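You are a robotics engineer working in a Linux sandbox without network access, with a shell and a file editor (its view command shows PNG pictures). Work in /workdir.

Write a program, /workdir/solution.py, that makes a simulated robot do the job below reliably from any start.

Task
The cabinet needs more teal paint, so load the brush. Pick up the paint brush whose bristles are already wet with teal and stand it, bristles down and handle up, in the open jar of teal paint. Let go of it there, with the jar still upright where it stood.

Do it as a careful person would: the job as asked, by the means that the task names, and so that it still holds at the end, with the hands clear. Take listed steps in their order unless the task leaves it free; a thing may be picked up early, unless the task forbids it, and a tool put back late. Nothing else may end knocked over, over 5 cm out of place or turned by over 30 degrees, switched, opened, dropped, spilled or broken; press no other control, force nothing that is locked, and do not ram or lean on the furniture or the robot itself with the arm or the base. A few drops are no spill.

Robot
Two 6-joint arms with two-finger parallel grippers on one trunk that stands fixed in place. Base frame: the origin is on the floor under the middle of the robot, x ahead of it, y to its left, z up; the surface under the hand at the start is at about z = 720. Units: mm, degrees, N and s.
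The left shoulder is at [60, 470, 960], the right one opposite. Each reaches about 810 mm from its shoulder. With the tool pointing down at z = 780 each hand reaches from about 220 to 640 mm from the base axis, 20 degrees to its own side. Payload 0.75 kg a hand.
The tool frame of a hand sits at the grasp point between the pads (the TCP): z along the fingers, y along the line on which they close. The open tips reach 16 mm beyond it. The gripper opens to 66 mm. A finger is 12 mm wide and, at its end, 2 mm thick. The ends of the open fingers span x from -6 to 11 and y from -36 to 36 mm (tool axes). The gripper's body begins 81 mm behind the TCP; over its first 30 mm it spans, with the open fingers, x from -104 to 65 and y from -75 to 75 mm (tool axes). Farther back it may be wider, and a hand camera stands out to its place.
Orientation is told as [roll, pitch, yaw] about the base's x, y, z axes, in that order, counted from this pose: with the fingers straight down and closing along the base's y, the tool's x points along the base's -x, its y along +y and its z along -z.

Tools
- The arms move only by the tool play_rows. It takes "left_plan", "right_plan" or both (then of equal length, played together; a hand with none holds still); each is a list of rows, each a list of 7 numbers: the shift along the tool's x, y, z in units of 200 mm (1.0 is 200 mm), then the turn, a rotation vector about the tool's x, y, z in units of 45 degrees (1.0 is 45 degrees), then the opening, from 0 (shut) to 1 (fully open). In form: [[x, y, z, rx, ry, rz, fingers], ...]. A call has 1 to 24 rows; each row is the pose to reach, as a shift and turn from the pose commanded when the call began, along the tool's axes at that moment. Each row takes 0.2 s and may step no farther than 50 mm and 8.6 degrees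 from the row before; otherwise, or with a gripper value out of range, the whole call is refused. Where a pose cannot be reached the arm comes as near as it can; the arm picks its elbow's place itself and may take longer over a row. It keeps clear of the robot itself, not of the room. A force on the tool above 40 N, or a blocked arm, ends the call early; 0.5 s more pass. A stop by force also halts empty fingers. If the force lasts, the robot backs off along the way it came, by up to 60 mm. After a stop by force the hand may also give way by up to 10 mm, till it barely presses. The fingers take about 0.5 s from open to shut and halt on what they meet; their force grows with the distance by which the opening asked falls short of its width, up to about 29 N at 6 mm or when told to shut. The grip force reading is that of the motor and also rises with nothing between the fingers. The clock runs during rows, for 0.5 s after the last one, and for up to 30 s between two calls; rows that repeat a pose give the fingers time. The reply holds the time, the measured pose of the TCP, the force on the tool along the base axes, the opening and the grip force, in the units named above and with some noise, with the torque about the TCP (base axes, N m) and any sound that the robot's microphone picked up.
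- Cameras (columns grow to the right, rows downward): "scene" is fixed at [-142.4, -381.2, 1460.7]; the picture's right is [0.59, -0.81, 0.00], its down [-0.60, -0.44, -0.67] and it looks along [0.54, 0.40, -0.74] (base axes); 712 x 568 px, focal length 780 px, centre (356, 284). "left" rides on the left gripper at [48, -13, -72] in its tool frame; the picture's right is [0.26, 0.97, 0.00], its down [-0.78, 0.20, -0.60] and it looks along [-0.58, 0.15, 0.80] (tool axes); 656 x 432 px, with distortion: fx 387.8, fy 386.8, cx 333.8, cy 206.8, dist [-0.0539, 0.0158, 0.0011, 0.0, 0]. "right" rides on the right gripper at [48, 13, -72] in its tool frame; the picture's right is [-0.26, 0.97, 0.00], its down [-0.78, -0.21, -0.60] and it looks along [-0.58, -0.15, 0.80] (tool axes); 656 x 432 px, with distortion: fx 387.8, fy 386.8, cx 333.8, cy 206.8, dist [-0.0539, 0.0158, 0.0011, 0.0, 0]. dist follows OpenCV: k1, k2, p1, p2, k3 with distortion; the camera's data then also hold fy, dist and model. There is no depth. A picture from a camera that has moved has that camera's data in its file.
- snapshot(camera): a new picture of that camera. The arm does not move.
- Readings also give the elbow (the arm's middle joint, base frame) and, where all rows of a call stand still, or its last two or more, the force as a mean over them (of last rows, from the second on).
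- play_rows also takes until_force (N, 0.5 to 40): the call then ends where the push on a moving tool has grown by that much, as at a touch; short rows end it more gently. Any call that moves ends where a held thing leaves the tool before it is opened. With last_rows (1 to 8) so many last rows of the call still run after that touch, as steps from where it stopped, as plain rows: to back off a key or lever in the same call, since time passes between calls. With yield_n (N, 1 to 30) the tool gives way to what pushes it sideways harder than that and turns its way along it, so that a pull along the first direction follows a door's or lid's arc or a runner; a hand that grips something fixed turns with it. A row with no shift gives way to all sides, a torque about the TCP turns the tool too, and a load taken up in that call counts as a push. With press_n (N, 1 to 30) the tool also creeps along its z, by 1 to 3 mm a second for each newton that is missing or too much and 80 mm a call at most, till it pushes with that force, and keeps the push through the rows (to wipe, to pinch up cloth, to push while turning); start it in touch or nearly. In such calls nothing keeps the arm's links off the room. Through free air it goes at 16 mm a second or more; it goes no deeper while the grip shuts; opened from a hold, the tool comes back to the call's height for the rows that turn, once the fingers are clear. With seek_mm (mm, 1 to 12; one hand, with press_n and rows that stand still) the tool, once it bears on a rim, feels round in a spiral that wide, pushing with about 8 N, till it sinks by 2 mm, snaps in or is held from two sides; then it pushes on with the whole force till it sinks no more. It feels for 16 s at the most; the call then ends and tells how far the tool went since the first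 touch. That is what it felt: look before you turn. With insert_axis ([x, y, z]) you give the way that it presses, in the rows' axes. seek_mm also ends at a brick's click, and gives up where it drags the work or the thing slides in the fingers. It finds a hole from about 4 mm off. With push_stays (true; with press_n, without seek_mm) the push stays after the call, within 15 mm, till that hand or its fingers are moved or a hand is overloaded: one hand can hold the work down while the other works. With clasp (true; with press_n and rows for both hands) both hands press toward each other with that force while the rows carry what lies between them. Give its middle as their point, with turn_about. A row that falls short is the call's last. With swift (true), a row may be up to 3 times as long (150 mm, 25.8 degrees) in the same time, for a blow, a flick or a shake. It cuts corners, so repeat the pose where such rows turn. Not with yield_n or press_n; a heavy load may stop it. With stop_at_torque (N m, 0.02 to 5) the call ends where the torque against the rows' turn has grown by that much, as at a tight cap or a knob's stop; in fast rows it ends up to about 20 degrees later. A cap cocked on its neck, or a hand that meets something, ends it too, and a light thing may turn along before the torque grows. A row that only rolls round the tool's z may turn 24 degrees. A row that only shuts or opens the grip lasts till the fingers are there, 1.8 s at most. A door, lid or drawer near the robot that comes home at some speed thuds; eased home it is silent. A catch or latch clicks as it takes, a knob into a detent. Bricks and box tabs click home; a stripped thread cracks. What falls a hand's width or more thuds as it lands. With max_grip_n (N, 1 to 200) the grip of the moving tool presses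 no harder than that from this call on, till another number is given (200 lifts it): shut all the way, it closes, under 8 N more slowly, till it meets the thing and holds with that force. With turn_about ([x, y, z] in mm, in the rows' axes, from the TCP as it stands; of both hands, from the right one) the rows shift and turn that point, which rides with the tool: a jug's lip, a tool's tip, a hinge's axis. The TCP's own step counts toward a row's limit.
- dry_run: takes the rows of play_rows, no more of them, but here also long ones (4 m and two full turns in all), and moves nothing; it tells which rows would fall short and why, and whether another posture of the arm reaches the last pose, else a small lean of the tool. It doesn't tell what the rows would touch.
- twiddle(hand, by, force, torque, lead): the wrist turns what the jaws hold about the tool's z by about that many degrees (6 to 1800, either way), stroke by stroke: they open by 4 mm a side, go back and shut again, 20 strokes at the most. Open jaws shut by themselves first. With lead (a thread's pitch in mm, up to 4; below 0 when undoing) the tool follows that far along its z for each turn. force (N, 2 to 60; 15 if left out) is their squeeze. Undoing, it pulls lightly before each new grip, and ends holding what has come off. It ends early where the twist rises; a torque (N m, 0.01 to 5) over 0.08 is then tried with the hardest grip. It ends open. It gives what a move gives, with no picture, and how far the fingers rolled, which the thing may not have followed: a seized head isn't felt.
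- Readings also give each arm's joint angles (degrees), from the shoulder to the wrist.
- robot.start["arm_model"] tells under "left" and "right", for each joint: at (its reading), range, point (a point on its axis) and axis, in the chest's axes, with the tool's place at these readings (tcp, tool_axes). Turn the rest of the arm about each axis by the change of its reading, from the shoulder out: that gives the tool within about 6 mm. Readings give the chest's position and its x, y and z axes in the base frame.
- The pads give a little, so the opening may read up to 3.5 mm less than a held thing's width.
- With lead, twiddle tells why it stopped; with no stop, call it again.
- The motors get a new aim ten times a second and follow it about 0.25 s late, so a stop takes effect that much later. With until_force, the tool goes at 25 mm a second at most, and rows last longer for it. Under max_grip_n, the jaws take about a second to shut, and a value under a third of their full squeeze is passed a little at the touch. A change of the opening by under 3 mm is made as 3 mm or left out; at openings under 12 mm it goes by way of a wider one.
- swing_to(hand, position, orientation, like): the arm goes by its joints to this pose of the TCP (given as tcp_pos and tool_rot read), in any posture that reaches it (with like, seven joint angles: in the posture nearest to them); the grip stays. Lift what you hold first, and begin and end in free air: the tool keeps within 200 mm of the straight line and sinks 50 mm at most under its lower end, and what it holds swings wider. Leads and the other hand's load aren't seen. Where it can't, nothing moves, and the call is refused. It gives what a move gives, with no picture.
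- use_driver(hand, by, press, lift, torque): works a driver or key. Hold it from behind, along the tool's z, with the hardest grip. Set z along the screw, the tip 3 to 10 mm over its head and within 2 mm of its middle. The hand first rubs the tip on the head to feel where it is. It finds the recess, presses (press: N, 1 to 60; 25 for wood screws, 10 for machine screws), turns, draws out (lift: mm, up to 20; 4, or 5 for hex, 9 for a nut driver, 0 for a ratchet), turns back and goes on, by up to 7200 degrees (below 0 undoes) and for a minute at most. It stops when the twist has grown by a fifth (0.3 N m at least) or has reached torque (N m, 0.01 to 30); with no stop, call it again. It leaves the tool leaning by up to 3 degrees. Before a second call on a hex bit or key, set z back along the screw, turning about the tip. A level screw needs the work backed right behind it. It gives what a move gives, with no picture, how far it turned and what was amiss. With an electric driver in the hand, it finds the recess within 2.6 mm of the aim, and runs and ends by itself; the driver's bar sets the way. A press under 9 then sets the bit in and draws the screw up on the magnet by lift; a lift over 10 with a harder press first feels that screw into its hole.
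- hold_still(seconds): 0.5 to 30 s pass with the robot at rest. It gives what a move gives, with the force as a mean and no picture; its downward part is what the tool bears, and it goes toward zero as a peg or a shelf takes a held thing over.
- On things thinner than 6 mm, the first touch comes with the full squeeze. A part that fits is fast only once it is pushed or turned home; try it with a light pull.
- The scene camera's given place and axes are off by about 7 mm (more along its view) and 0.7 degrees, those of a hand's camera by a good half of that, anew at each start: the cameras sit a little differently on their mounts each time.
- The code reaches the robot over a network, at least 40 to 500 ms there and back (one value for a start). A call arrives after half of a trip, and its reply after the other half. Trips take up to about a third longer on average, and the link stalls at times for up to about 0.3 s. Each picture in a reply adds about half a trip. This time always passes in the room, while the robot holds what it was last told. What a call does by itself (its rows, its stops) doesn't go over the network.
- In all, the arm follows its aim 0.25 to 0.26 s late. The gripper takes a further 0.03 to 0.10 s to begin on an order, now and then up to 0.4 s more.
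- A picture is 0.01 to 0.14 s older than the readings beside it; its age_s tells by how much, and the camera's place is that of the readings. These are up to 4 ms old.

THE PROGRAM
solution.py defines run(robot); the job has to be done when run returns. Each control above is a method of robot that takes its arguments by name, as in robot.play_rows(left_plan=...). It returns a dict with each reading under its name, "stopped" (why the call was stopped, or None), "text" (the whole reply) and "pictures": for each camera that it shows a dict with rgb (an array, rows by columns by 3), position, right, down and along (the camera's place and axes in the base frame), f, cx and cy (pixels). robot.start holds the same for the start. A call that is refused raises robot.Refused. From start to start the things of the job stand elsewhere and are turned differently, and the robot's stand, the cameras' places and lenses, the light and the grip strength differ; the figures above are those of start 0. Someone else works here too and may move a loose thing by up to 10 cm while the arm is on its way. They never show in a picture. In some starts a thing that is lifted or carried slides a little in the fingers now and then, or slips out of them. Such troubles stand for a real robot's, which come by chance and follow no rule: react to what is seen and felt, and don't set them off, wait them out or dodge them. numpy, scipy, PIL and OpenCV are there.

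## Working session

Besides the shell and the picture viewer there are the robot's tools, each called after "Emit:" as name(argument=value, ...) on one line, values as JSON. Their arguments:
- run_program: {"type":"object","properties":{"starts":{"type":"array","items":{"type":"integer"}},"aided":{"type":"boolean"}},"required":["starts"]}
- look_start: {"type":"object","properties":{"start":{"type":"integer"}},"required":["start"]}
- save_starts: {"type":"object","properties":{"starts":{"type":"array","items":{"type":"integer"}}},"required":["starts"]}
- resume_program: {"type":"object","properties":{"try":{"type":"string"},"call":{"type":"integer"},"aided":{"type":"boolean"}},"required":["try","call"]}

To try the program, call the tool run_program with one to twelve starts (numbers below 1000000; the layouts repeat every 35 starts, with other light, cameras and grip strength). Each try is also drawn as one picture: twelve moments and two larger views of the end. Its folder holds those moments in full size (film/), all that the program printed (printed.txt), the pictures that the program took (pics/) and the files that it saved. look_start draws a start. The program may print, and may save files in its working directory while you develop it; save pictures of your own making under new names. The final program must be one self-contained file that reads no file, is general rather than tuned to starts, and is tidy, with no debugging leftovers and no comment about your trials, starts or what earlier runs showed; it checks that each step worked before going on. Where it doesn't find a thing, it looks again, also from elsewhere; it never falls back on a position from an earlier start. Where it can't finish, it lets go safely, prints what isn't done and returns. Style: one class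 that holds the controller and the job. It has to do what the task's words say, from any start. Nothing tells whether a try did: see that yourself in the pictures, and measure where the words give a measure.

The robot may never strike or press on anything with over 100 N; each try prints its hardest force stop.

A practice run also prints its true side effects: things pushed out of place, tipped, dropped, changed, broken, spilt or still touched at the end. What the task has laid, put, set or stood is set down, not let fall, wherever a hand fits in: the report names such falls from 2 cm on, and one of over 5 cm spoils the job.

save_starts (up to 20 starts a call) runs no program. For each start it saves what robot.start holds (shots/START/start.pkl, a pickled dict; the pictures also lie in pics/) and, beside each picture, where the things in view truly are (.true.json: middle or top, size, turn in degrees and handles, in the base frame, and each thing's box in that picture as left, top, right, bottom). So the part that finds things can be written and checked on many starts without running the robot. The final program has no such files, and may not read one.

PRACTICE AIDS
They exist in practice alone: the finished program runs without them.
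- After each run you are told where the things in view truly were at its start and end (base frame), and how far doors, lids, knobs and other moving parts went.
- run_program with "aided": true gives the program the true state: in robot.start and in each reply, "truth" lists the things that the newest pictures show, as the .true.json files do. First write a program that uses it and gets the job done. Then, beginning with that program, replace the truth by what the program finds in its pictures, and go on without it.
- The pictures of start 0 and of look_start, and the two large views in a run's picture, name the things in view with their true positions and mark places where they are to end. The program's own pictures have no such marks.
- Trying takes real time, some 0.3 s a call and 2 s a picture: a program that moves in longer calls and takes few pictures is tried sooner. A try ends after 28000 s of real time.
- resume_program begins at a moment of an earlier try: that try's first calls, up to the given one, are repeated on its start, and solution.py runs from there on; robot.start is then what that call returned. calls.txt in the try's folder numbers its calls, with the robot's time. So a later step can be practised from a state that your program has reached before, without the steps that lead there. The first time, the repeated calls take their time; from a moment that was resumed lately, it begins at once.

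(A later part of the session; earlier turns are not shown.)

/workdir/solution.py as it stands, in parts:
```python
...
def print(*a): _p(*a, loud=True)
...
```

```bash
cd /workdir && cut -c1-210 runs/017_start28/log.txt | awk 'NR>18'
```

```text
  11.6 mv l n2 to [425. 134. 779.] err [ 0.3 -0.   0.2] 0.3d F [-12.1, 8.2, 4.6] op 66.0  
    TRUE  [412.0, 121.0, 727.0] yaw -140.0 tilt 0 z [719.0, 734.0] jar [461.0, -87.0, 764.0]
    brush left#4 0.39 [420.9 129.3 731.4]
    brushfit left#4 49.00 [423.7 128.7 741.7]
11.6 GRASP neck [423.7 128.7 741.7] yaw 47.4
  13.1 mv l n1 to [428. 134. 768.] err [-1.2 -0.  -0.7] 0.3d F [-14.7, 9.8, 5.1] op 45.0  
  13.9 mv l n1 to [428. 134. 763.] err [1.5 0.4 0.1] 0.5d F [-16.7, 11.2, 3.4] op 45.0  
  14.7 mv l n1 to [428. 134. 758.] err [-1.5 -0.8  0.3] 0.5d F [5.0, -2.1, 4.4] op 45.0  
  15.5 mv l n1 to [428. 134. 756.] err [-1.1  2.  -1.6] 0.6d F [-12.0, 8.5, 5.7] op 45.0  
  16.3 mv l n1 to [428. 134. 751.] err [ 0.  -0.3  0. ] 0.4d F [-14.6, 10.6, 5.0] op 45.0  
  17.1 mv l n1 to [428. 134. 748.] err [-0.8 -0.9 -0.1] 0.4d F [4.8, -4.4, 4.5] op 45.0  
  17.9 mv l n1 to [428. 134. 745.] err [ 0.6  0.3 -0.6] 0.2d F [-17.1, 10.4, 4.2] op 45.0  
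  18.7 mv l n1 to [428. 134. 741.] err [ 1.1 -0.4  2.7] 0.3d F [4.3, -0.3, 8.2] op 45.2  
  19.5 mv l n0 to [428. 134. 752.] err [ 1.  -0.1 -7.9] 0.2d F [-6.6, 4.1, 3.8] op 44.7  
21.1 SHUT opening 15.9 want 15.2 grip 28.3 tcp [428.6 134.3 743.6] F [3.1, -0.7, 3.6]
Setback: the brush slipped out of the fingers.
  26.7 mv l n4 to [441. 134. 945.] err [1.9 1.2 7.4] 0.7d F [-2.9, 1.4, -8.9] op 40.0  
  32.9 mv l n15 to [ 310.  423. 1080.] err [-1.8 -0.3  4. ] 1.2d F [11.4, -2.3, 6.0] op 66.0  
    TRUE  [431.0, 132.0, 727.0] yaw -149.0 tilt 0 z [719.0, 734.0] jar [461.0, -87.0, 764.0]
    jar scene#5 0.83 
    jarfit scene#5 71.00 [468.7 -90.9 730.2]
    brush scene#5 0.96 
    brushfit scene#5 56.00 [446.4 126.4 724.9]
32.9 PLAN left station 137 tilt 20 roll 0 side 0 to [450. 131. 985.] jar [468.7 -90.9 720. ] neck [446.4 126.4 727. ] yaw 31
  38.5 mv l n18 to [403. 100. 907.] err [-2.8  0.9 -8.7] 1.2d F [5.9, -3.7, 5.7] op 66.0  
    TRUE  [431.0, 132.0, 727.0] yaw -149.0 tilt 0 z [719.0, 734.0] jar [461.0, -87.0, 764.0]
    brush left#6 1.00 
    brushfit left#6 92.00 [428.9 137.9 739.6]
    TRUE  [431.0, 132.0, 727.0] yaw -149.0 tilt 0 z [719.0, 734.0] jar [461.0, -87.0, 764.0]
    jarrefit scene#7 66.00 [469.  -89.7 731.3]
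  40.6 mv l n5 to [434. 142. 812.] err [ 0.1 -0.3 -0.6] 0.2d F [5.3, -3.6, 4.8] op 66.0  
    TRUE  [431.0, 132.0, 727.0] yaw -149.0 tilt 0 z [719.0, 734.0] jar [461.0, -87.0, 764.0]
    brush left#8 0.43 [443.9 137.9 731.6]
    brushfit left#8 52.00 [441.1 138.6 739.5]
  41.9 mv l n2 to [446. 143. 780.] err [-0.  -0.4  0.1] 0.4d F [-16.5, 10.5, 4.2] op 66.0  
    TRUE  [431.0, 132.0, 727.0] yaw -149.0 tilt 0 z [719.0, 734.0] jar [461.0, -87.0, 764.0]
    brush left#9 0.39 [447.1 138.6 731.5]
    brushfit left#9 48.00 [443.2 138.4 741.2]
41.9 GRASP neck [443.2 138.4 741.2] yaw 38.7
  43.0 mv l n1 to [448. 143. 767.] err [ 0.1  0.7 -0.8] 0.2d F [-16.2, 9.7, 5.0] op 45.0  
  43.8 mv l n1 to [448. 143. 762.] err [ 1.8 -0.6  1.4] 0.6d F [-2.6, 1.6, 4.5] op 45.0  
  44.6 mv l n1 to [448. 143. 759.] err [-0.6 -0.8 -0.1] 0.2d F [-9.1, 5.1, 3.3] op 45.0  
  45.4 mv l n1 to [448. 143. 756.] err [-0.2  1.1 -1.2] 0.2d F [-11.5, 7.3, 4.3] op 45.0  
  46.3 mv l n1 to [448. 143. 752.] err [-0.6 -1.4  0.1] 0.2d F [-12.0, 7.3, 5.9] op 45.0  
  47.1 mv l n1 to [448. 143. 749.] err [ 0.2 -0.7  0.5] 0.4d F [-11.8, 7.2, 7.1] op 45.0  
  47.9 mv l n1 to [448. 143. 746.] err [ 0.8 -0.1  0.4] 0.3d F [-12.1, 8.7, 6.5] op 45.0  
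  48.7 mv l n1 to [448. 143. 744.] err [ 0.2 -0.8  0.2] 0.2d F [-17.3, 12.7, 5.8] op 44.9  
  49.5 mv l n1 to [448. 143. 741.] err [ 0.7 -0.6  2.7] 0.8d F [0.2, 0.8, 7.6] op 44.6  
  50.3 mv l n0 to [448. 143. 751.] err [ 0.8 -0.7 -7.7] 0.7d F [-13.3, 9.4, 3.6] op 45.0  
51.9 SHUT opening 16.1 want 15.2 grip 27.5 tcp [448.9 142.1 743.6] F [-2.0, 2.8, 5.1]
  55.5 mv l n15 to [450. 131. 985.] err [-0.9 -1.4 -4.3] 0.5d F [-11.0, 6.7, -9.3] op 12.0  
    TRUE  [484.0, 146.0, 922.0] yaw 67.0 tilt 91 z [807.0, 1037.0] tip along -221.5 across -69.9 jar [461.0, -87.0, 764.0]
    jarrefit scene#10 72.00 [469.1 -89.7 731.3]
  60.2 mv l n18 to [467. -90. 982.] err [-0.4  0.1  2.6] 0.5d F [-9.1, 18.9, 2.5] op 12.0  
  64.8 mv r n20 to [ 553. -322.  955.] err [  3.5  -1.4 -12.5] 1.5d F [3.5, -0.4, 5.3] op 66.0  
    TRUE  [495.0, -145.0, 1024.0] yaw -34.0 tilt 138 z [995.0, 1053.0] tip along 24.1 across 29.1 jar [461.0, -87.0, 764.0]
    jar right#11 0.80 
    jarfit right#11 81.00 [473.9 -74.  724.4]
  73.5 mv r n34 to [ 256. -214.  955.] err [1.  1.6 4.6] 1.0d F [-1.6, 0.5, 7.5] op 66.0  
    TRUE  [494.0, -146.0, 1022.0] yaw -34.0 tilt 137 z [993.0, 1052.0] tip along 23.0 across 30.5 jar [461.0, -87.0, 764.0]
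    jar right#12 0.79 
    jarfit right#12 70.00 [447.8 -62.  731.8]
    TRUE  [494.0, -146.0, 1022.0] yaw -34.0 tilt 137 z [993.0, 1052.0] tip along 23.0 across 30.5 jar [461.0, -87.0, 764.0]
    jarrefit scene#13 71.00 [469.  -89.8 731.3]
73.5 JOINT ['right', 'right', 'scene'] agree 13 change [ 3.5 -2.7  1.1  0.7  0.9  2.9]
    held right#11 0.17 [ 440.6  -82.4 1023.9]
    held right#12 0.19 [ 479.4  -51.  1027.5]
    held scene#13 0.06 [ 436.2 -100.3 1018.7]
Setback: the held brush is not seen.
  78.7 mv r n11 to [ 310. -423. 1080.] err [0.  0.6 1.2] 0.8d F [-9.6, -1.1, -9.1] op 66.0  
    TRUE  [494.0, -146.0, 1021.0] yaw -34.0 tilt 136 z [991.0, 1052.0] tip along 21.7 across 30.5 jar [461.0, -87.0, 764.0]
    jarrefit scene#14 71.00 [469.1 -89.7 731.3]
  86.9 mv l n33 to [468. -89. 982.] err [ 1.3  2.1 -2. ] 0.3d F [18.8, -18.6, -4.4] op 12.2  
  90.1 mv r n13 to [ 346. -304.  955.] err [-2.1  2.   0.2] 0.3d F [1.4, -1.5, 7.1] op 66.0  
    TRUE  [461.0, -156.0, 994.0] yaw -78.0 tilt 132 z [952.0, 1037.0] tip along 8.8 across 14.3 jar [461.0, -87.0, 764.0]
    jar right#15 0.82 
    jarfit right#15 70.00 [476.1 -85.1 736.1]
  98.6 mv r n34 to [227. -48. 955.] err [ 0.5 -0.3 -0.5] 0.9d F [0.8, 2.6, 5.7] op 66.0  
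    TRUE  [461.0, -155.0, 995.0] yaw -78.0 tilt 130 z [952.0, 1039.0] tip along 6.8 across 14.1 jar [461.0, -87.0, 764.0]
    jar right#16 0.61 
    jarfit right#16 69.00 [448.6 -61.  713.5]
    TRUE  [461.0, -155.0, 996.0] yaw -78.0 tilt 129 z [952.0, 1039.0] tip along 5.2 across 14.1 jar [461.0, -87.0, 764.0]
    jarrefit scene#17 71.00 [469.1 -89.7 731.3]
98.6 JOINT ['right', 'right', 'scene'] agree 24 change [-3.8  0.9 -3.1  0.2 -2.8 -9.3]
    held right#15 0.06 [ 456.1  -53.4 1026.3]
    held right#16 0.27 [ 452.3 -137.6  964.5]
    held scene#17 0.12 [ 423.8  -91.4 1016.2]
Setback: the held brush is not seen.
  105.1 mv r n17 to [ 310. -423. 1080.] err [-0.1  1.7  2.2] 0.6d F [-11.6, -2.0, -9.3] op 66.0  
    TRUE  [464.0, -155.0, 998.0] yaw -75.0 tilt 80 z [943.0, 1052.0] tip along -86.3 across 14.7 jar [461.0, -87.0, 764.0]
    jarrefit scene#18 71.00 [469.1 -89.8 731.2]
Setback: the brush slipped out of the fingers.
  115.5 mv l n22 to [ 310.  423. 1080.] err [ 1.8 -4.  -0.3] 0.8d F [0.3, -0.6, -11.2] op 66.0  
  120.6 mv l n22 to [223. -91. 955.] err [-0.3  0.5 -6.5] 1.3d F [-3.5, 30.6, -4.6] op 66.0  
    TRUE  [577.0, -107.0, 727.0] yaw -104.0 tilt 180 z [719.0, 734.0] tip along 122.7 across -117.4 jar [461.0, -87.0, 764.0]
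    jar left#19 0.58 
    jarfit left#19 67.00 [433.9 -67.3 693.7]
120.6 STANDS ['left'] score 0.64 lean 20
  126.5 mv l n23 to [ 310.  423. 1080.] err [-1.1 -0.5  1.4] 0.8d F [-10.1, 1.5, -10.3] op 66.0  
    TRUE  [577.0, -107.0, 727.0] yaw -104.0 tilt 180 z [719.0, 734.0] tip along 122.7 across -117.4 jar [461.0, -87.0, 764.0]
    jarrefit scene#20 71.00 [469.1 -89.8 731.3]
126.5 STANDS ['scene'] score 0.08 lean 8
  132.4 mv l n23 to [223. -91. 955.] err [-0.5 -0.9 -6.3] 0.6d F [1.5, -8.4, 4.7] op 66.0  
    TRUE  [577.0, -107.0, 727.0] yaw -104.0 tilt 180 z [719.0, 734.0] tip along 122.7 across -117.4 jar [461.0, -87.0, 764.0]
    jarrefit left#21 69.00 [433.5 -67.4 693.7]
132.4 STANDS ['left'] score 0.66 lean 24
  138.2 mv l n24 to [ 310.  423. 1080.] err [-1.5  0.6  4.6] 0.6d F [-10.2, 1.3, -10.1] op 66.0  
    TRUE end [577.0, -107.0, 727.0] yaw -104.0 tilt 180 z [719.0, 734.0] tip along 122.7 across -117.4 jar [461.0, -87.0, 764.0]
Done: the brush stands in the jar.
```

View /workdir/runs/017_start28/film.png

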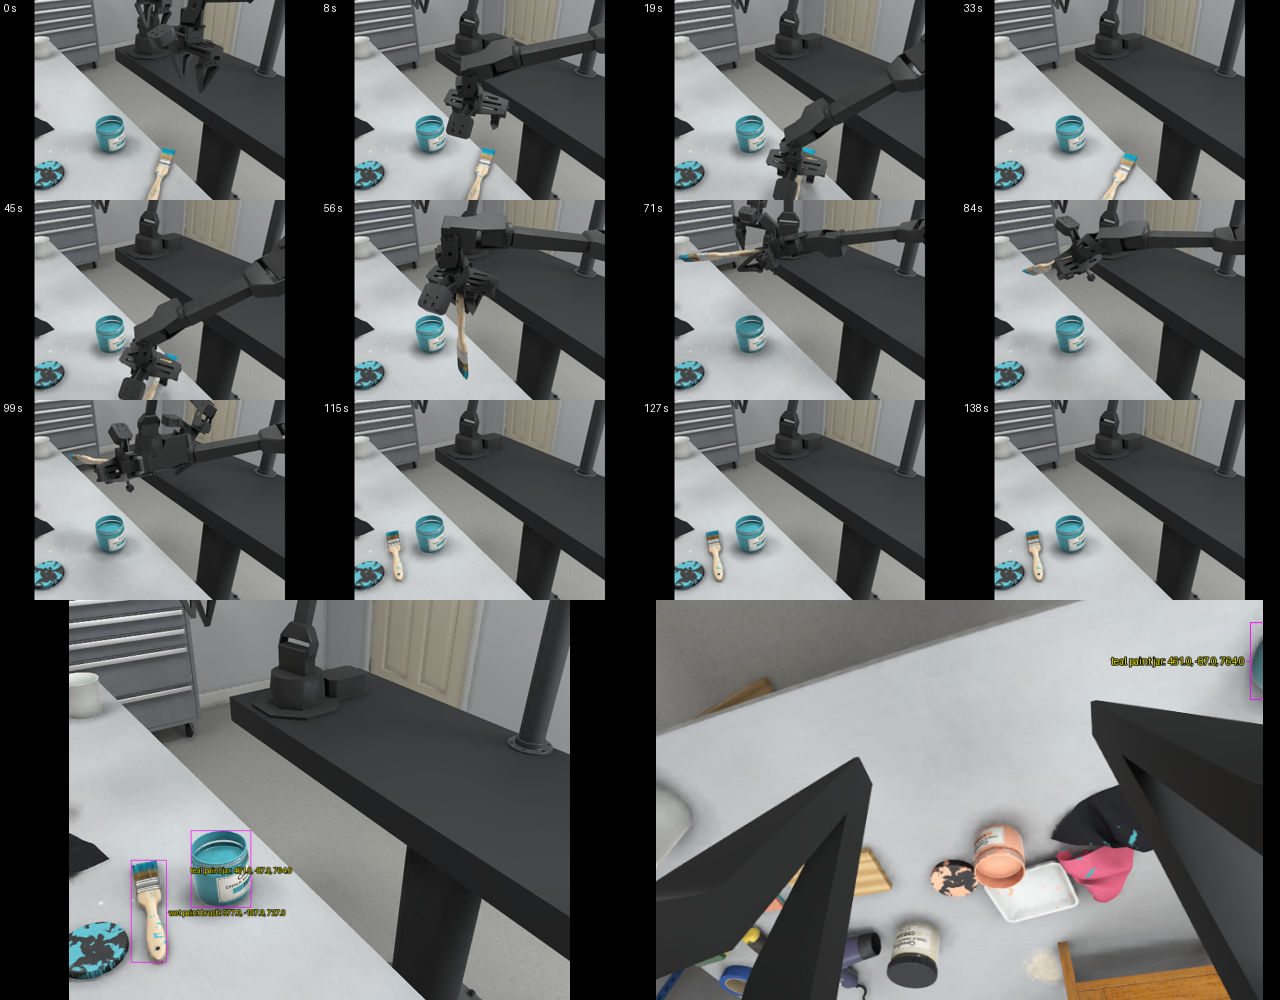

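```bash
cd /workdir && cut -c1-200 runs/017_start6/log.txt | grep -v '^    \(jar\|brush\|held\)' | grep -v ' n1 to ' | awk '!(/TRUE/ && $0==prev){print} {if(/TRUE/)prev=$0}' | head -120; cat runs/017_start6/calls.txt | head -5; ls runs/017_start28/film runs/017_start28/pics | head -60
```

```text
    TRUE  [306.0, 210.0, 727.0] yaw -24.0 tilt 0 z [719.0, 734.0] jar [250.0, -113.0, 764.0]
0.0 PLAN left station 130 tilt 10 roll -0 side 1 to [291. 218. 985.] jar [ 258.5 -119.1  720. ] neck [290.7 218.1 727. ] yaw 157
  5.2 mv r n15 to [ 310. -423. 1080.] err [-1.5  1.2  5. ] 0.5d F [13.4, 4.1, 5.0] op 65.9  
  7.9 mv l n10 to [273. 226. 907.] err [-0.2  1.  -2.7] 0.5d F [0.4, -1.1, 6.1] op 65.9  
  11.0 mv l n7 to [287. 210. 813.] err [-0.7  0.2  1.7] 0.4d F [1.5, -0.6, 5.9] op 65.9  
  12.6 mv l n2 to [289. 220. 772.] err [ 0.4 -0.1 -0.6] 0.4d F [1.2, -2.6, 6.4] op 65.9  
12.6 GRASP neck [290.2 221.  730.8] yaw 156.1
  21.5 mv l n0 to [290. 221. 741.] err [-0.8 -1.5 -4.4] 0.9d F [-2.7, 5.9, 7.5] op 43.8  
23.2 SHUT opening 15.8 want 15.3 grip 23.4 tcp [289.6 218.8 737.1] F [-1.4, 0.9, 2.7]
Setback: the brush slipped out of the fingers.
  29.1 mv l n5 to [290. 217. 945.] err [-1.8  1.5  3.7] 0.2d F [1.6, -2.4, -7.9] op 40.0  
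  35.9 mv l n12 to [ 310.  423. 1080.] err [-0.7 -2.3  1.1] 1.0d F [-8.1, 1.1, -8.4] op 65.9  
    TRUE  [294.0, 211.0, 727.0] yaw -25.0 tilt 0 z [719.0, 734.0] jar [250.0, -113.0, 764.0]
35.9 PLAN left station 130 tilt 10 roll -0 side 1 to [282. 216. 985.] jar [ 257.9 -118.6  720. ] neck [282.  215.7 727. ] yaw 156
  40.9 mv l n13 to [264. 224. 907.] err [ 0.7  2.6 -2.5] 0.9d F [1.2, -0.8, 5.6] op 65.9  
  43.7 mv l n7 to [275. 212. 813.] err [-1.3 -0.8  0.5] 0.4d F [1.8, -0.9, 7.1] op 65.9  
  45.3 mv l n2 to [278. 222. 772.] err [ 0.1 -0.1  0.8] 0.4d F [1.0, -2.9, 6.6] op 65.9  
45.3 GRASP neck [279.1 222.8 730.8] yaw 154.5
  53.8 mv l n0 to [279. 223. 741.] err [ 0.2 -1.8 -3.8] 0.3d F [-5.3, 6.7, 2.8] op 45.0  
55.5 SHUT opening 15.7 want 15.3 grip 23.4 tcp [279.2 221.3 738. ] F [-5.1, 6.1, 1.3]
Setback: the brush slipped out of the fingers.
  61.2 mv l n7 to [281. 217. 945.] err [-3.1  0.4  4.2] 1.0d F [1.3, -2.2, -8.9] op 40.0  
  68.0 mv l n12 to [ 310.  423. 1080.] err [-0.8 -1.7  0.6] 0.6d F [-9.7, 2.0, -7.4] op 65.9  
    TRUE  [291.0, 210.0, 727.0] yaw -26.0 tilt 0 z [719.0, 734.0] jar [250.0, -113.0, 764.0]
68.0 PLAN left station 130 tilt 10 roll 8 side 1 to [279. 224. 985.] jar [ 258.2 -118.5  720. ] neck [273.2 225.9 727. ] yaw 155
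  72.3 mv l n12 to [256. 234. 907.] err [ 1.8  0.4 -0.3] 0.2d F [1.5, 0.2, 5.9] op 65.9  
  75.3 mv l n7 to [271. 210. 814.] err [-0.7  0.6 -1. ] 0.5d F [1.4, 0.2, 7.3] op 65.9  
  76.8 mv l n2 to [273. 220. 772.] err [ 0.2 -0.5  0.9] 0.2d F [-0.8, -2.8, 6.1] op 65.9  
76.8 GRASP neck [276.2 222.3 730. ] yaw 153.2
  84.5 mv l n0 to [276. 221. 742.] err [-0.1 -2.  -1.4] 0.4d F [-3.8, 8.4, 4.5] op 45.0  
86.2 SHUT opening 16.2 want 15.3 grip 23.4 tcp [275.5 218.5 740.7] F [-2.7, 7.3, 6.2]
Setback: the brush slipped out of the fingers.
  91.9 mv l n4 to [280. 225. 945.] err [-1.4  2.3  3.9] 0.3d F [3.0, -1.7, -8.7] op 40.0  
  98.2 mv l n11 to [ 310.  423. 1080.] err [ 0.7 -0.3 -1.2] 0.6d F [-8.5, 1.0, -8.3] op 65.9  
    TRUE  [275.0, 228.0, 727.0] yaw -24.0 tilt 0 z [719.0, 734.0] jar [250.0, -113.0, 764.0]
98.2 PLAN left station 86 tilt -0 roll 0 side 1 to [352. 218. 736.] jar [ 258.  -118.5  720. ] neck [261.9 235.5 727. ] yaw 157
  103.2 mv l n12 to [244. 243. 907.] err [ 0.5 -0.6 -0. ] 0.3d F [1.6, -1.1, 6.1] op 65.9  
  105.8 mv l n5 to [296. 210. 811.] err [ 0.5  1.5 -0.7] 0.6d F [1.9, -0.6, 5.4] op 65.9  
  107.3 mv l n2 to [299. 218. 771.] err [-0.2 -0.4 -0.6] 0.6d F [1.0, -2.4, 5.6] op 65.9  
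107.3 GRASP neck [260.8 236.9 730.5] yaw 155.5
  115.7 mv l n0 to [300. 219. 739.] err [ 1.   0.4 -3.1] 1.2d F [-5.5, 6.2, 8.5] op 65.3  
117.6 SHUT opening 36.2 want 36.5 grip 23.3 tcp [302.4 217.9 736.9] F [-4.8, 4.1, 6.3]
  119.3 mv l n5 to [352. 218. 766.] err [-0.4  1.7  0.2] 0.3d F [-10.4, 8.0, 4.5] op 22.6  
Moving the brush to where it can be taken by its neck.
Setback: the brush slipped out of the fingers.
  124.1 mv l n8 to [352. 220. 945.] err [-2.   0.9  3.8] 0.7d F [2.3, -1.3, -7.3] op 40.0  
  129.8 mv l n11 to [ 310.  423. 1080.] err [-2.  -0.7  2.6] 1.1d F [2.9, -2.6, -8.1] op 65.9  
    TRUE  [321.0, 229.0, 727.0] yaw -23.0 tilt 0 z [719.0, 734.0] jar [250.0, -113.0, 764.0]
129.8 PLAN left station 130 tilt 10 roll -0 side 1 to [311. 229. 985.] jar [ 257.8 -118.3  720. ] neck [310.3 228.6 727. ] yaw 157
  134.7 mv l n12 to [293. 236. 907.] err [ 1.3  0.8 -2.6] 1.0d F [1.6, 0.0, 5.4] op 65.9  
  137.7 mv l n7 to [302. 229. 813.] err [ 0.3 -1.7  3.2] 0.5d F [1.4, -0.7, 6.1] op 65.9  
  139.1 mv l n2 to [305. 238. 772.] err [-1.7  0.5 -2.3] 0.4d F [1.2, -2.6, 7.4] op 65.9  
140.9 GRASP neck [305.7 239.5 731.1] yaw 156.3
  150.0 mv l n0 to [306. 239. 742.] err [ 1.3 -0.4 -4.6] 0.3d F [1.4, -0.3, 1.3] op 44.5  
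151.7 SHUT opening 15.8 want 15.3 grip 22.3 tcp [305.3 239.4 737. ] F [-1.4, -1.3, 2.5]
Setback: the brush slipped out of the fingers.
  157.8 mv l n4 to [312. 229. 945.] err [ 0.7 -1.   7.3] 1.3d F [0.8, -2.8, -8.9] op 40.0  
  163.7 mv l n10 to [ 310.  423. 1080.] err [-0.8 -3.   2.5] 0.9d F [2.7, -1.9, -7.3] op 65.9  
    TRUE  [307.0, 226.0, 727.0] yaw -23.0 tilt 0 z [719.0, 734.0] jar [250.0, -113.0, 764.0]
163.7 PLAN left station 130 tilt 10 roll -0 side 1 to [294. 229. 985.] jar [ 257.9 -118.5  720. ] neck [294.2 228.9 727. ] yaw 158
  168.4 mv l n12 to [276. 236. 907.] err [ 0.2  2.2 -3.3] 0.9d F [1.7, 0.5, 6.1] op 65.9  
  171.3 mv l n7 to [287. 226. 813.] err [-0.9  0.2  0.4] 0.3d F [0.7, -1.1, 6.5] op 65.9  
  172.8 mv l n2 to [290. 236. 772.] err [ 0.   0.4 -0.1] 0.2d F [0.9, -2.8, 6.6] op 65.9  
172.8 GRASP neck [291.3 237.  730.9] yaw 157.1
  181.8 mv l n0 to [292. 237. 742.] err [ 0.2  0.2 -4.5] 0.7d F [-7.8, 7.1, 6.9] op 44.2  
183.7 SHUT opening 15.5 want 15.3 grip 23.0 tcp [293.8 236.2 737.5] F [-0.6, 3.1, 1.9]
  187.6 mv l n16 to [294. 229. 985.] err [-2.5  0.5  3.7] 0.5d F [2.5, -2.0, -8.1] op 15.5  
    TRUE  [310.0, 222.0, 979.0] yaw -21.0 tilt 1 z [970.0, 988.0] jar [250.0, -113.0, 764.0]
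  193.9 mv l n21 to [ 259. -116.  975.] err [ 2.5  0.5 -9. ] 0.8d F [-6.9, 13.8, 3.4] op 15.5  
  197.0 mv r n12 to [ 193. -298. 1027.] err [ 4.8 -1.4  0.1] 0.9d F [9.6, 8.3, 7.0] op 65.9  
    TRUE  [251.0, -129.0, 945.0] yaw 114.0 tilt 89 z [831.0, 1060.0] tip along 13.0 across -5.6 jar [250.0, -113.0, 764.0]
  200.6 mv r n12 to [ 416. -307.  955.] err [ 0.3  0.1 -6.2] 1.1d F [3.1, 2.3, 7.0] op 65.9  
    TRUE  [251.0, -130.0, 945.0] yaw 113.0 tilt 89 z [831.0, 1060.0] tip along 14.0 across -5.7 jar [250.0, -113.0, 764.0]
    TRUE  [251.0, -130.0, 945.0] yaw 112.0 tilt 89 z [831.0, 1060.0] tip along 14.1 across -5.4 jar [250.0, -113.0, 764.0]
200.6 JOINT ['right', 'right', 'scene'] agree 122 change [-8.2  2.5 -7.9 -1.2 -1.8  0.7]
200.6 JOINT ['right', 'right', 'scene'] agree 171 change [-7.   2.3 -9.3 -0.2 -3.3  1.1]
200.6 JOINT ['right', 'right', 'scene'] agree 172 change [-7.1  2.4 -9.4 -0.1 -3.2  1.1]
    TRUE  [249.0, -119.0, 950.0] yaw 61.0 tilt 86 z [836.0, 1065.0] tip along -2.2 across 2.0 jar [250.0, -113.0, 764.0]
    TRUE  [249.0, -120.0, 950.0] yaw 61.0 tilt 86 z [836.0, 1065.0] tip along -1.3 across 2.5 jar [250.0, -113.0, 764.0]
204.2 JOINT ['right', 'scene'] agree 130 change [ 0.7 -4.6  1.7  0.2 -0.4 -1.6]
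204.2 JOINT ['right', 'scene'] agree 136 change [ -1.4 -15.1   5.3   0.3  -2.5  -7.8]
204.2 JOINT ['right', 'scene'] agree 134 change [ -1.4 -15.1   5.3   0.3  -2.5  -7.8]
204.2 STAGE 0.0 miss 4.3 tip-jar [ -0.5   2.1 113.3] axis [ -5.  -5. 100.]
  207.2 mv l n4 to [ 263. -110.  933.] err [ 1.4 -1.   3.7] 0.7d F [-7.7, 11.9, 4.0] op 15.5  
    TRUE  [252.0, -122.0, 911.0] yaw 88.0 tilt 86 z [797.0, 1026.0] tip along 1.0 across 2.3 jar [250.0, -113.0, 764.0]
    TRUE  [252.0, -122.0, 911.0] yaw 88.0 tilt 86 z [796.0, 1026.0] tip along 1.0 across 2.3 jar [250.0, -113.0, 764.0]
208.1 JOINT ['right', 'scene'] agree 122 change [-1.6 -7.5  2.3  0.3 -0.8 -2.8]
208.1 JOINT ['right', 'scene'] agree 121 change [-1.9 -8.3  2.8  1.5 -1.2 -3.8]
208.1 JOINT ['right', 'scene'] agree 124 change [-1.9 -8.3  2.8  1.4 -1.2 -3.8]
208.1 STAGE 29.0 miss 5.8 tip-jar [-1.3  1.2 73.8] axis [ -6.  -3. 100.]
  211.0 mv l n4 to [ 266. -128.  890.] err [ 0.6 -0.3  1.5] 0.6d F [-7.3, 14.3, 4.6] op 15.5  
    TRUE  [255.0, -141.0, 870.0] yaw 115.0 tilt 86 z [754.0, 985.0] tip along 19.5 across -7.3 jar [250.0, -113.0, 764.0]
211.0 JOINT ['right', 'scene'] agree 95 change [ 1.1 -2.   0.3  0.2  0.2 -0.3]
211.0 JOINT ['right', 'scene'] agree 98 change [ 1.1 -2.1  0.3  1.1  0.  -0.7]
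211.0 JOINT ['right', 'scene'] agree 98 change [ 1.1 -2.   0.3  0.9  0.1 -0.6]
211.0 STAGE 80.0 miss 2.0 tip-jar [ -4.4 -14.   33.7] axis [ -2.  -5. 100.]
  213.9 mv l n4 to [ 266. -136.  881.] err [-1.1  0.   0.6] 0.4d F [-9.4, 16.4, 6.2] op 15.5  
    TRUE  [253.0, -146.0, 859.0] yaw 101.0 tilt 81 z [744.0, 974.0] tip along 14.2 across -3.2 jar [250.0, -114.0, 765.0]
    TRUE  [253.0, -146.0, 859.0] yaw 100.0 tilt 80 z [744.0, 974.0] tip along 12.2 across -2.6 jar [250.0, -114.0, 764.0]
213.9 JOINT ['right', 'scene'] agree 95 change [-2.2  1.2 -1.2  0.7  4.3 -0.6]
213.9 JOINT ['right', 'scene'] agree 99 change [-2.2  1.2 -1.2  2.3  4.4 -0.3]
213.9 JOINT ['right', 'scene'] agree 99 change [-2.2  1.1 -1.2  2.3  4.4 -0.3]
213.9 STAGE 80.0 miss 9.5 tip-jar [ -1.8 -11.9  22.3] axis [ -5. -13.  99.]
    TRUE  [253.0, -145.0, 860.0] yaw 116.0 tilt 84 z [745.0, 976.0] tip along 15.9 across -11.4 jar [251.0, -115.0, 764.0]
    TRUE  [253.0, -145.0, 859.0] yaw 117.0 tilt 85 z [744.0, 975.0] tip along 17.7 across -11.8 jar [251.0, -115.0, 764.0]
216.1 JOINT ['right', 'scene'] agree 89 change [ 0.4 -2.7  3.   0.2 -0.3 -0.9]
216.1 JOINT ['right', 'scene'] agree 91 change [ 0.4 -3.   3.1  1.1 -0.6 -1.4]
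216.1 JOINT ['right', 'scene'] agree 91 change [ 0.4 -2.9  3.1  1.2 -0.6 -1.4]
216.1 STAGE 80.0 miss 3.3 tip-jar [ -5.2 -17.9  22.7] axis [ -3.  -5. 100.]
  218.4 mv l n2 to [ 267. -138.  881.] err [-0.9  0.4 -0.5] 0.6d F [-10.7, 15.3, 5.9] op 15.5  
    TRUE  [255.0, -147.0, 857.0] yaw 114.0 tilt 83 z [742.0, 973.0] tip along 13.8 across -9.1 jar [252.0, -118.0, 764.0]
221.3 JOINT ['right', 'scene'] agree 89 change [-1.1 -0.1  1.3  0.4  2.  -0.3]
221.3 JOINT ['right', 'scene'] agree 91 change [-1.2 -0.5  1.4  1.6  2.1 -0. ]
221.3 JOINT ['right', 'scene'] agree 96 change [-1.2 -0.3  1.3  1.8  2.  -0.2]
221.3 STAGE 80.0 miss 7.5 tip-jar [ -4.1 -13.6  19.4] axis [ -3. -10.  99.]
  223.6 mv l n2 to [ 267. -139.  882.] err [ 1.5 -0.2  6. ] 0.4d F [-9.1, 14.8, 6.4] op 15.7  
  224.8 mv l n2 to [ 267. -139.  882.] err [ 1.7 -0.6  2. ] 0.5d F [-3.7, 6.8, 5.6] op 15.5  
    TRUE  [255.0, -151.0, 862.0] yaw 118.0 tilt 84 z [746.0, 978.0] tip along 16.4 across -12.8 jar [253.0, -120.0, 764.0]
226.5 JOINT ['right', 'scene'] agree 88 change [ 0.3 -2.9  2.7  0.3  0.7 -0.2]
226.5 JOINT ['right', 'scene'] agree 95 change [ 0.9 -9.4  6.9  2.2  4.4  5. ]
1 0.1 s snapshot
2 5.2 s play_rows
3 7.9 s play_rows
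4 8.1 s snapshot
5 8.6 s snapshot
runs/017_start28/film:
00_0s.png
01_8s.png
02_19s.png
03_33s.png
04_45s.png
05_56s.png
06_71s.png
07_84s.png
08_99s.png
09_115s.png
10_127s.png
11_138s.png

runs/017_start28/pics:
000_left.json
000_left.png
000_right.json
000_right.png
000_scene.json
000_scene.png
001_scene.json
001_scene.png
005_left.json
005_left.png
006_scene.json
006_scene.png
008_left.json
008_left.png
010_left.json
010_left.png
031_scene.json
031_scene.png
034_left.json
034_left.png
035_scene.json
035_scene.png
037_left.json
037_left.png
039_left.json
039_left.png
055_scene.json
055_scene.png
059_right.json
059_right.png
063_right.json
063_right.png
064_scene.json
064_scene.png
067_scene.json
067_scene.png
073_right.json
073_right.png
077_right.json
077_right.png
078_scene.json
078_scene.png
082_scene.json
082_scene.png
090_left.json
```

```bash
cd /workdir && cat dev/ov.py dev/slips.py; python3 dev/ov.py runs/017_start28 10 11 12 19
```

```text
"""overlay: python3 dev/ov.py rundir idx idx ...  (pictures with the logged fits)"""
import sys,pickle,numpy as np,cv2
g={}; exec(open('dev/core.py').read(),g); B=g['BrushLoader']; L=B.__new__(B)
pics,log=pickle.load(open(sys.argv[1]+'/log.pkl','rb'))
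out=[]
for i in map(int,sys.argv[2:]):
    name,p=pics[i]; v=B.make_view(name,p); im=p['rgb'][...,::-1].copy()
    for kind,k,cam,pose in log:
        if k!=i or kind in('jar','held','brush') and any(l[0]==kind+'fit' and l[1]==i for l in log): continue
        w=dict(v,pose=cam)
        pts=(L.jar_edges if kind.startswith('jar') else L.brush_edges)(pose,cam[:3,3])[0]
        col={'jar':(0,0,255),'jarfit':(0,255,0),'joint':(255,0,255),'stands':(255,0,0)}.get(kind,(0,255,255) if kind.endswith('fit') else (0,0,255))
        for u in B.project(w,pts): cv2.circle(im,tuple(np.rint(u).astype(int).tolist()),1,col,-1)
    cv2.putText(im,f'{name}#{i}',(5,20),0,0.7,(0,0,255),2)
    c=np.zeros((568,712,3),np.uint8); c[:im.shape[0],:im.shape[1]]=im; out.append(c)
while len(out)%2: out.append(out[0]*0)
cv2.imwrite('dev/o.png',np.vstack([np.hstack(out[k:k+2]) for k in range(0,len(out),2)]))
import pickle,sys,numpy as np
for d in sys.argv[1:]:
    P,arms=pickle.load(open(d+'/plays.pkl','rb'))
    for h,tw,b,a,holder in P:
        if 8<b[h+'_opening']<40 and a[h+'_opening']<12 or a['stopped']:
            print(d,h,b['time'],a['time'],len(tw),b[h+'_tcp_pos'],a[h+'_tcp_pos'],b[h+'_tool_rot'],a[h+'_opening'],a['stopped'],[l for l in a['text'].split('\n') if not l.startswith(('left_','right_','time','chest'))])
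```

View /workdir/dev/o.png

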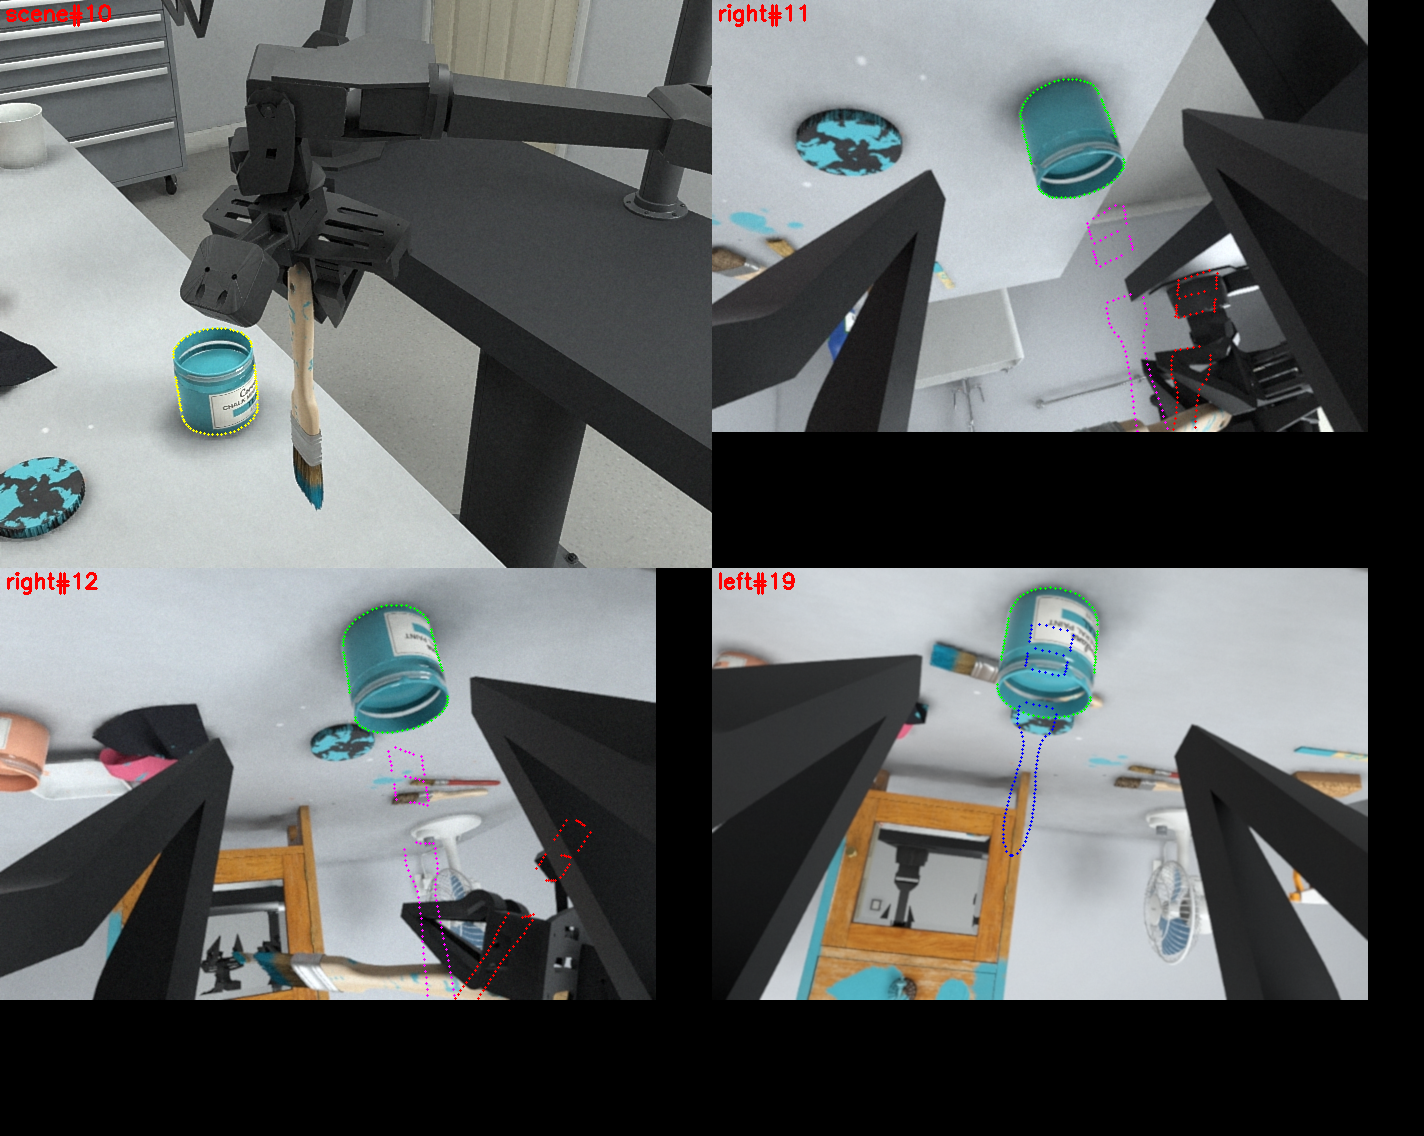

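```bash
cd /workdir && python3 dev/slips.py runs/01[4-7]_start* | cut -c1-260; echo; cut -c1-200 runs/017_start6/log.txt | grep -v '^    \(jar\|brush\|held\)' | grep -v JOINT | tail -42
```

```text
runs/014_start26 left 20.1 22.6 7 [271.5, 123.4, 741.5] [343.6, 127.6, 764.5] [-10.2, -0.5, -63.4] 0.0 stopped in row 7 (left hand): the held thing left the tool; the commanded pose is now the measured one ["left joints allow a turn about the tool's z of: [140
runs/014_start26 left 76.0 79.0 16 [296.7, 180.7, 737.6] [293.2, 176.6, 859.8] [0.1, -9.9, -61.9] 0.0 stopped in row 10 (left hand): the held thing left the tool; the commanded pose is now the measured one ["left joints allow a turn about the tool's z of: [160
runs/014_start31 right 27.5 30.1 16 [294.1, 128.2, 737.3] [293.1, 119.8, 807.8] [0.7, -23.5, 75.8] 0.0 stopped in row 7 (right hand): the held thing left the tool; the commanded pose is now the measured one ["right joints allow a turn about the tool's z of: [1
runs/015_start21 left 34.3 35.5 1 [341.0, 324.3, 742.6] [341.8, 324.6, 742.4] [-8.9, -24.8, -38.4] 43.8 stopped in row 1 (left hand): the force on the tool passed its limit at 43 N (the readings are from after the stop); the commanded pose is now the measured 
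runs/016_start23 right 102.9 104.7 15 [450.5, 16.8, 744.0] [450.4, 19.1, 776.4] [7.8, 23.7, -67.0] 0.0 stopped in row 5 (right hand): the held thing left the tool; the commanded pose is now the measured one ["right joints allow a turn about the tool's z of: [7
runs/016_start3 left 21.2 24.7 16 [392.8, 149.2, 736.7] [402.1, 159.5, 899.6] [0.0, -15.3, -57.6] 0.0 stopped in row 12 (left hand): the held thing left the tool; the commanded pose is now the measured one ["left joints allow a turn about the tool's z of: [160
runs/017_start2 left 18.1 20.2 16 [328.9, 144.2, 737.8] [327.7, 135.2, 791.6] [-0.3, 19.9, -36.8] 0.0 stopped in row 5 (left hand): the held thing left the tool; the commanded pose is now the measured one ["left joints allow a turn about the tool's z of: [180.
runs/017_start28 left 21.1 23.9 15 [428.6, 134.3, 743.6] [440.6, 134.0, 861.7] [0.2, 20.1, 47.7] 0.0 stopped in row 9 (left hand): the held thing left the tool; the commanded pose is now the measured one ["left joints allow a turn about the tool's z of: [240.0
runs/017_start6 left 23.2 26.0 16 [289.6, 218.8, 737.1] [290.2, 217.2, 829.7] [0.1, -10.2, -24.4] 0.0 stopped in row 8 (left hand): the held thing left the tool; the commanded pose is now the measured one ["left joints allow a turn about the tool's z of: [210.
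runs/017_start6 left 55.5 57.6 15 [279.2, 221.3, 738.0] [280.6, 216.6, 790.0] [0.1, -9.6, -25.6] 0.0 stopped in row 5 (left hand): the held thing left the tool; the commanded pose is now the measured one ["left joints allow a turn about the tool's z of: [210.0
runs/017_start6 left 86.2 89.0 15 [275.5, 218.5, 740.7] [279.6, 224.8, 854.2] [7.9, -9.7, -27.9] 0.0 stopped in row 8 (left hand): the held thing left the tool; the commanded pose is now the measured one ["left joints allow a turn about the tool's z of: [210.0
runs/017_start6 left 119.3 120.3 1 [351.4, 219.9, 766.2] [351.9, 220.5, 765.8] [0.2, -0.2, -23.5] 0.0 stopped in row 1 (left hand): the held thing left the tool; the commanded pose is now the measured one ["left joints allow a turn about the tool's z of: [190.
runs/017_start6 left 151.7 154.8 16 [305.3, 239.4, 737.0] [312.3, 228.6, 860.4] [-0.1, -9.8, -23.9] 0.0 stopped in row 10 (left hand): the held thing left the tool; the commanded pose is now the measured one ["left joints allow a turn about the tool's z of: [2

213.9 STAGE 80.0 miss 9.5 tip-jar [ -1.8 -11.9  22.3] axis [ -5. -13.  99.]
  216.1 mv l n1 to [ 266. -134.  882.] err [-0.2 -0.2 -0.9] 0.4d F [0.4, -1.0, 5.6] op 15.5  
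    TRUE  [253.0, -145.0, 860.0] yaw 116.0 tilt 84 z [745.0, 976.0] tip along 15.9 across -11.4 jar [251.0, -115.0, 764.0]
    TRUE  [253.0, -145.0, 859.0] yaw 117.0 tilt 85 z [744.0, 975.0] tip along 17.7 across -11.8 jar [251.0, -115.0, 764.0]
216.1 STAGE 80.0 miss 3.3 tip-jar [ -5.2 -17.9  22.7] axis [ -3.  -5. 100.]
  218.4 mv l n2 to [ 267. -138.  881.] err [-0.9  0.4 -0.5] 0.6d F [-10.7, 15.3, 5.9] op 15.5  
  219.4 mv l n1 to [ 267. -138.  881.] err [ 0.4 -0.6 -2.1] 0.5d F [-2.2, 6.9, -2.3] op 15.5  
  220.4 mv l n1 to [ 267. -138.  881.] err [-0.5  0.5 -3.9] 0.6d F [11.1, -14.3, -8.7] op 15.5  
  221.3 mv l n1 to [ 267. -138.  881.] err [-0.4  0.7 -3. ] 0.3d F [9.2, -14.4, -10.2] op 15.5  
    TRUE  [255.0, -147.0, 857.0] yaw 114.0 tilt 83 z [742.0, 973.0] tip along 13.8 across -9.1 jar [252.0, -118.0, 764.0]
    TRUE  [255.0, -147.0, 857.0] yaw 114.0 tilt 83 z [742.0, 973.0] tip along 13.8 across -9.1 jar [252.0, -118.0, 764.0]
221.3 STAGE 80.0 miss 7.5 tip-jar [ -4.1 -13.6  19.4] axis [ -3. -10.  99.]
  223.6 mv l n2 to [ 267. -139.  882.] err [ 1.5 -0.2  6. ] 0.4d F [-9.1, 14.8, 6.4] op 15.7  
  224.8 mv l n2 to [ 267. -139.  882.] err [ 1.7 -0.6  2. ] 0.5d F [-3.7, 6.8, 5.6] op 15.5  
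  225.6 mv l n1 to [ 267. -139.  882.] err [-0.5  0.6 -1.6] 0.5d F [1.7, -2.1, 2.5] op 15.5  
  226.5 mv l n1 to [ 267. -139.  882.] err [ 0.6 -1.3  1.2] 0.2d F [-9.1, 14.1, 4.1] op 15.5  
    TRUE  [255.0, -151.0, 862.0] yaw 118.0 tilt 84 z [746.0, 978.0] tip along 16.4 across -12.8 jar [253.0, -120.0, 764.0]
    TRUE  [255.0, -151.0, 862.0] yaw 118.0 tilt 84 z [746.0, 978.0] tip along 16.4 across -12.8 jar [253.0, -120.0, 764.0]
226.5 STAGE 80.0 miss 3.3 tip-jar [ -5.9 -17.4  24.6] axis [ -2.  -7. 100.]
    TRUE at rim [255.0, -151.0, 862.0] yaw 118.0 tilt 84 z [746.0, 978.0] tip along 16.4 across -12.8 jar [253.0, -120.0, 764.0]
  228.9 mv l n1 to [ 269. -144.  878.] err [-0.1  0.1  0.9] 0.2d F [-9.3, 15.0, 7.7] op 15.5  
  229.8 mv l n1 to [ 269. -144.  875.] err [ 0.4 -0.4  1. ] 0.4d F [-10.5, 15.5, 7.0] op 15.5  
  230.7 mv l n1 to [ 269. -144.  871.] err [-0.1 -0.1 -2. ] 0.2d F [-7.2, 12.7, 5.8] op 15.8  
  231.6 mv l n1 to [ 269. -144.  866.] err [-0.1 -0.1  2.7] 0.2d F [-4.4, 7.7, 6.2] op 15.7  
  232.4 mv l n1 to [ 269. -144.  866.] err [ 0.9 -0.4  1.9] 0.4d F [-0.2, 2.7, 5.8] op 15.5  
  233.3 mv l n1 to [ 269. -144.  865.] err [-0.6  0.7 -1.7] 0.4d F [-5.9, 9.7, 6.2] op 15.5  
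  234.2 mv l n1 to [ 269. -144.  860.] err [-0.6 -0.5  0. ] 0.4d F [-8.9, 15.4, 7.4] op 15.5  
  235.1 mv l n1 to [ 269. -144.  857.] err [ 0.4 -1.2  2.2] 0.5d F [2.1, -1.8, 4.6] op 15.7  
  236.0 mv l n1 to [ 269. -144.  856.] err [-0.4 -0.6  2.8] 0.5d F [-2.0, -1.2, 8.1] op 15.7  
  236.9 mv l n0 to [ 269. -144.  861.] err [-0.7 -0.5 -2. ] 0.4d F [-2.4, 2.3, 3.8] op 15.5  
    TRUE down [256.0, -154.0, 839.0] yaw 112.0 tilt 83 z [723.0, 954.0] tip along 12.1 across -10.5 jar [256.0, -126.0, 764.0]
    TRUE released [264.0, -163.0, 820.0] yaw 101.0 tilt 52 z [727.0, 914.0] tip along -32.3 across 0.8 jar [256.0, -126.0, 764.0]
  242.6 mv l n6 to [290. -79. 872.] err [-1.1 -1.7 -0.2] 0.7d F [8.6, -12.8, -11.1] op 44.5  
    TRUE  [264.0, -163.0, 820.0] yaw 101.0 tilt 52 z [727.0, 914.0] tip along -32.3 across 0.8 jar [256.0, -126.0, 764.0]
    TRUE  [264.0, -163.0, 820.0] yaw 101.0 tilt 52 z [727.0, 914.0] tip along -32.3 across 0.8 jar [256.0, -126.0, 764.0]
244.3 STANDS ['right', 'scene'] score 0.63 lean 42
  252.2 mv l n26 to [ 310.  423. 1080.] err [-2.7  1.3  5.8] 1.1d F [9.9, -2.7, 5.4] op 65.4  
  258.5 mv r n24 to [ 310. -423. 1080.] err [-1.4 -0.1  7.7] 1.6d F [2.3, -1.8, -9.6] op 65.9  
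    TRUE  [264.0, -163.0, 820.0] yaw 101.0 tilt 52 z [727.0, 914.0] tip along -32.3 across 0.8 jar [256.0, -126.0, 764.0]
258.5 STANDS ['scene'] score 1.00 lean 36
    TRUE end [264.0, -163.0, 820.0] yaw 101.0 tilt 52 z [727.0, 914.0] tip along -32.3 across 0.8 jar [256.0, -126.0, 764.0]
Done: the brush stands in the jar.
```

```bash
cd /workdir && sed -n 1,30p runs/017_start6/calls.txt; cat dev/x_rel.py | head -40; ls runs/017_start6/pics | head -30
```

```text
1 0.1 s snapshot
2 5.2 s play_rows
3 7.9 s play_rows
4 8.1 s snapshot
5 8.6 s snapshot
6 11.0 s play_rows
7 11.2 s snapshot
8 12.6 s play_rows
9 12.8 s snapshot
10 14.4 s play_rows
11 15.3 s play_rows
12 16.2 s play_rows
13 17.1 s play_rows
14 18.0 s play_rows
15 18.9 s play_rows
16 19.8 s play_rows
17 20.6 s play_rows
18 21.5 s play_rows
19 23.2 s play_rows
20 26.0 s play_rows
21 27.4 s play_rows
22 29.1 s play_rows
23 31.5 s play_rows
24 32.8 s play_rows
25 35.9 s play_rows
26 36.0 s snapshot
27 40.9 s play_rows
28 41.1 s snapshot
29 41.4 s snapshot
30 43.7 s play_rows
import numpy as np
from scipy.spatial.transform import Rotation as R
def tr(robot,tag):
    rep=robot.snapshot(camera="right")
    T={t['name']:t for t in rep['truth']}
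    t,j=T['wet paint brush'],T['teal paint jar']
    print(tag,t['centre'],t['yaw'],t['tilt'],t['foot_top_z'],j['centre'],j['yaw'])
def run(robot):
    s=robot.start
    rot=R.from_euler('xyz',s['left_tool_rot'],degrees=True).as_matrix()@np.diag([-1,1,-1])
    out=np.array([0.81,-0.59,0]); up=np.array([0,0,1.]); side=np.cross(up,out)
    def mv(d,o=0.0,n=2,lean=0,**k):
        r=robot.play_rows(left_plan=[[*(np.array(d)@rot/200*f),*(side*lean@rot/45*f),o/66] for f in np.linspace(0,1,n+1)[1:]],**k)
        print('  ',r['left_tcp_pos'],r['left_tool_rot'],r['left_opening'],r['left_force']); return r
    mv(up*6,lean=-4,n=3); tr(robot,'turned')
    mv(-up*8,n=3); tr(robot,'down')
    mv(up*2,n=3); tr(robot,'eased')
    mv(up*0,19); tr(robot,"open")
    mv(up*0,40); tr(robot,"open")
000_left.json
000_left.png
000_right.json
000_right.png
000_scene.json
000_scene.png
001_scene.json
001_scene.png
005_left.json
005_left.png
006_scene.json
006_scene.png
008_left.json
008_left.png
010_left.json
010_left.png
031_scene.json
031_scene.png
033_left.json
033_left.png
035_scene.json
035_scene.png
037_left.json
037_left.png
039_left.json
039_left.png
060_scene.json
060_scene.png
062_left.json
062_left.png
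```

```bash
cd /workdir && cat > dev/x_lift.py <<'E'
import numpy as np
from scipy.spatial.transform import Rotation as R
def tr(robot,tag):
    rep=robot.snapshot(camera="left")
    T={t['name']:t for t in rep['truth']}
    t=T.get('wet paint brush')
    if t: print(tag,t['centre'],t['yaw'],t['tilt'],t['foot_top_z'])
def run(robot):
    s=robot.start
    rot=R.from_euler('xyz',s['left_tool_rot'],degrees=True).as_matrix()@np.diag([-1,1,-1])
    up=np.array([0,0,1.])
    def mv(d,o=0.0,n=2,**k):
        r=robot.play_rows(left_plan=[[*(np.array(d)@rot/200*f),0,0,0,o/66] for f in np.linspace(0,1,n+1)[1:]],**k)
        print('  ',r['time'],r['left_tcp_pos'],r['left_opening'],r['left_grasp_force'],r['stopped']); return r
    tr(robot,'shut')
    for d in (10,8,8,0,0,10,10,15,15,20,20,30,30,30,0,0):
        r=mv(up*d,n=2); tr(robot,d)
        if r['left_opening']<5: break
E
cp dev/x_lift.py solution.py
```

```text
(no output)
```

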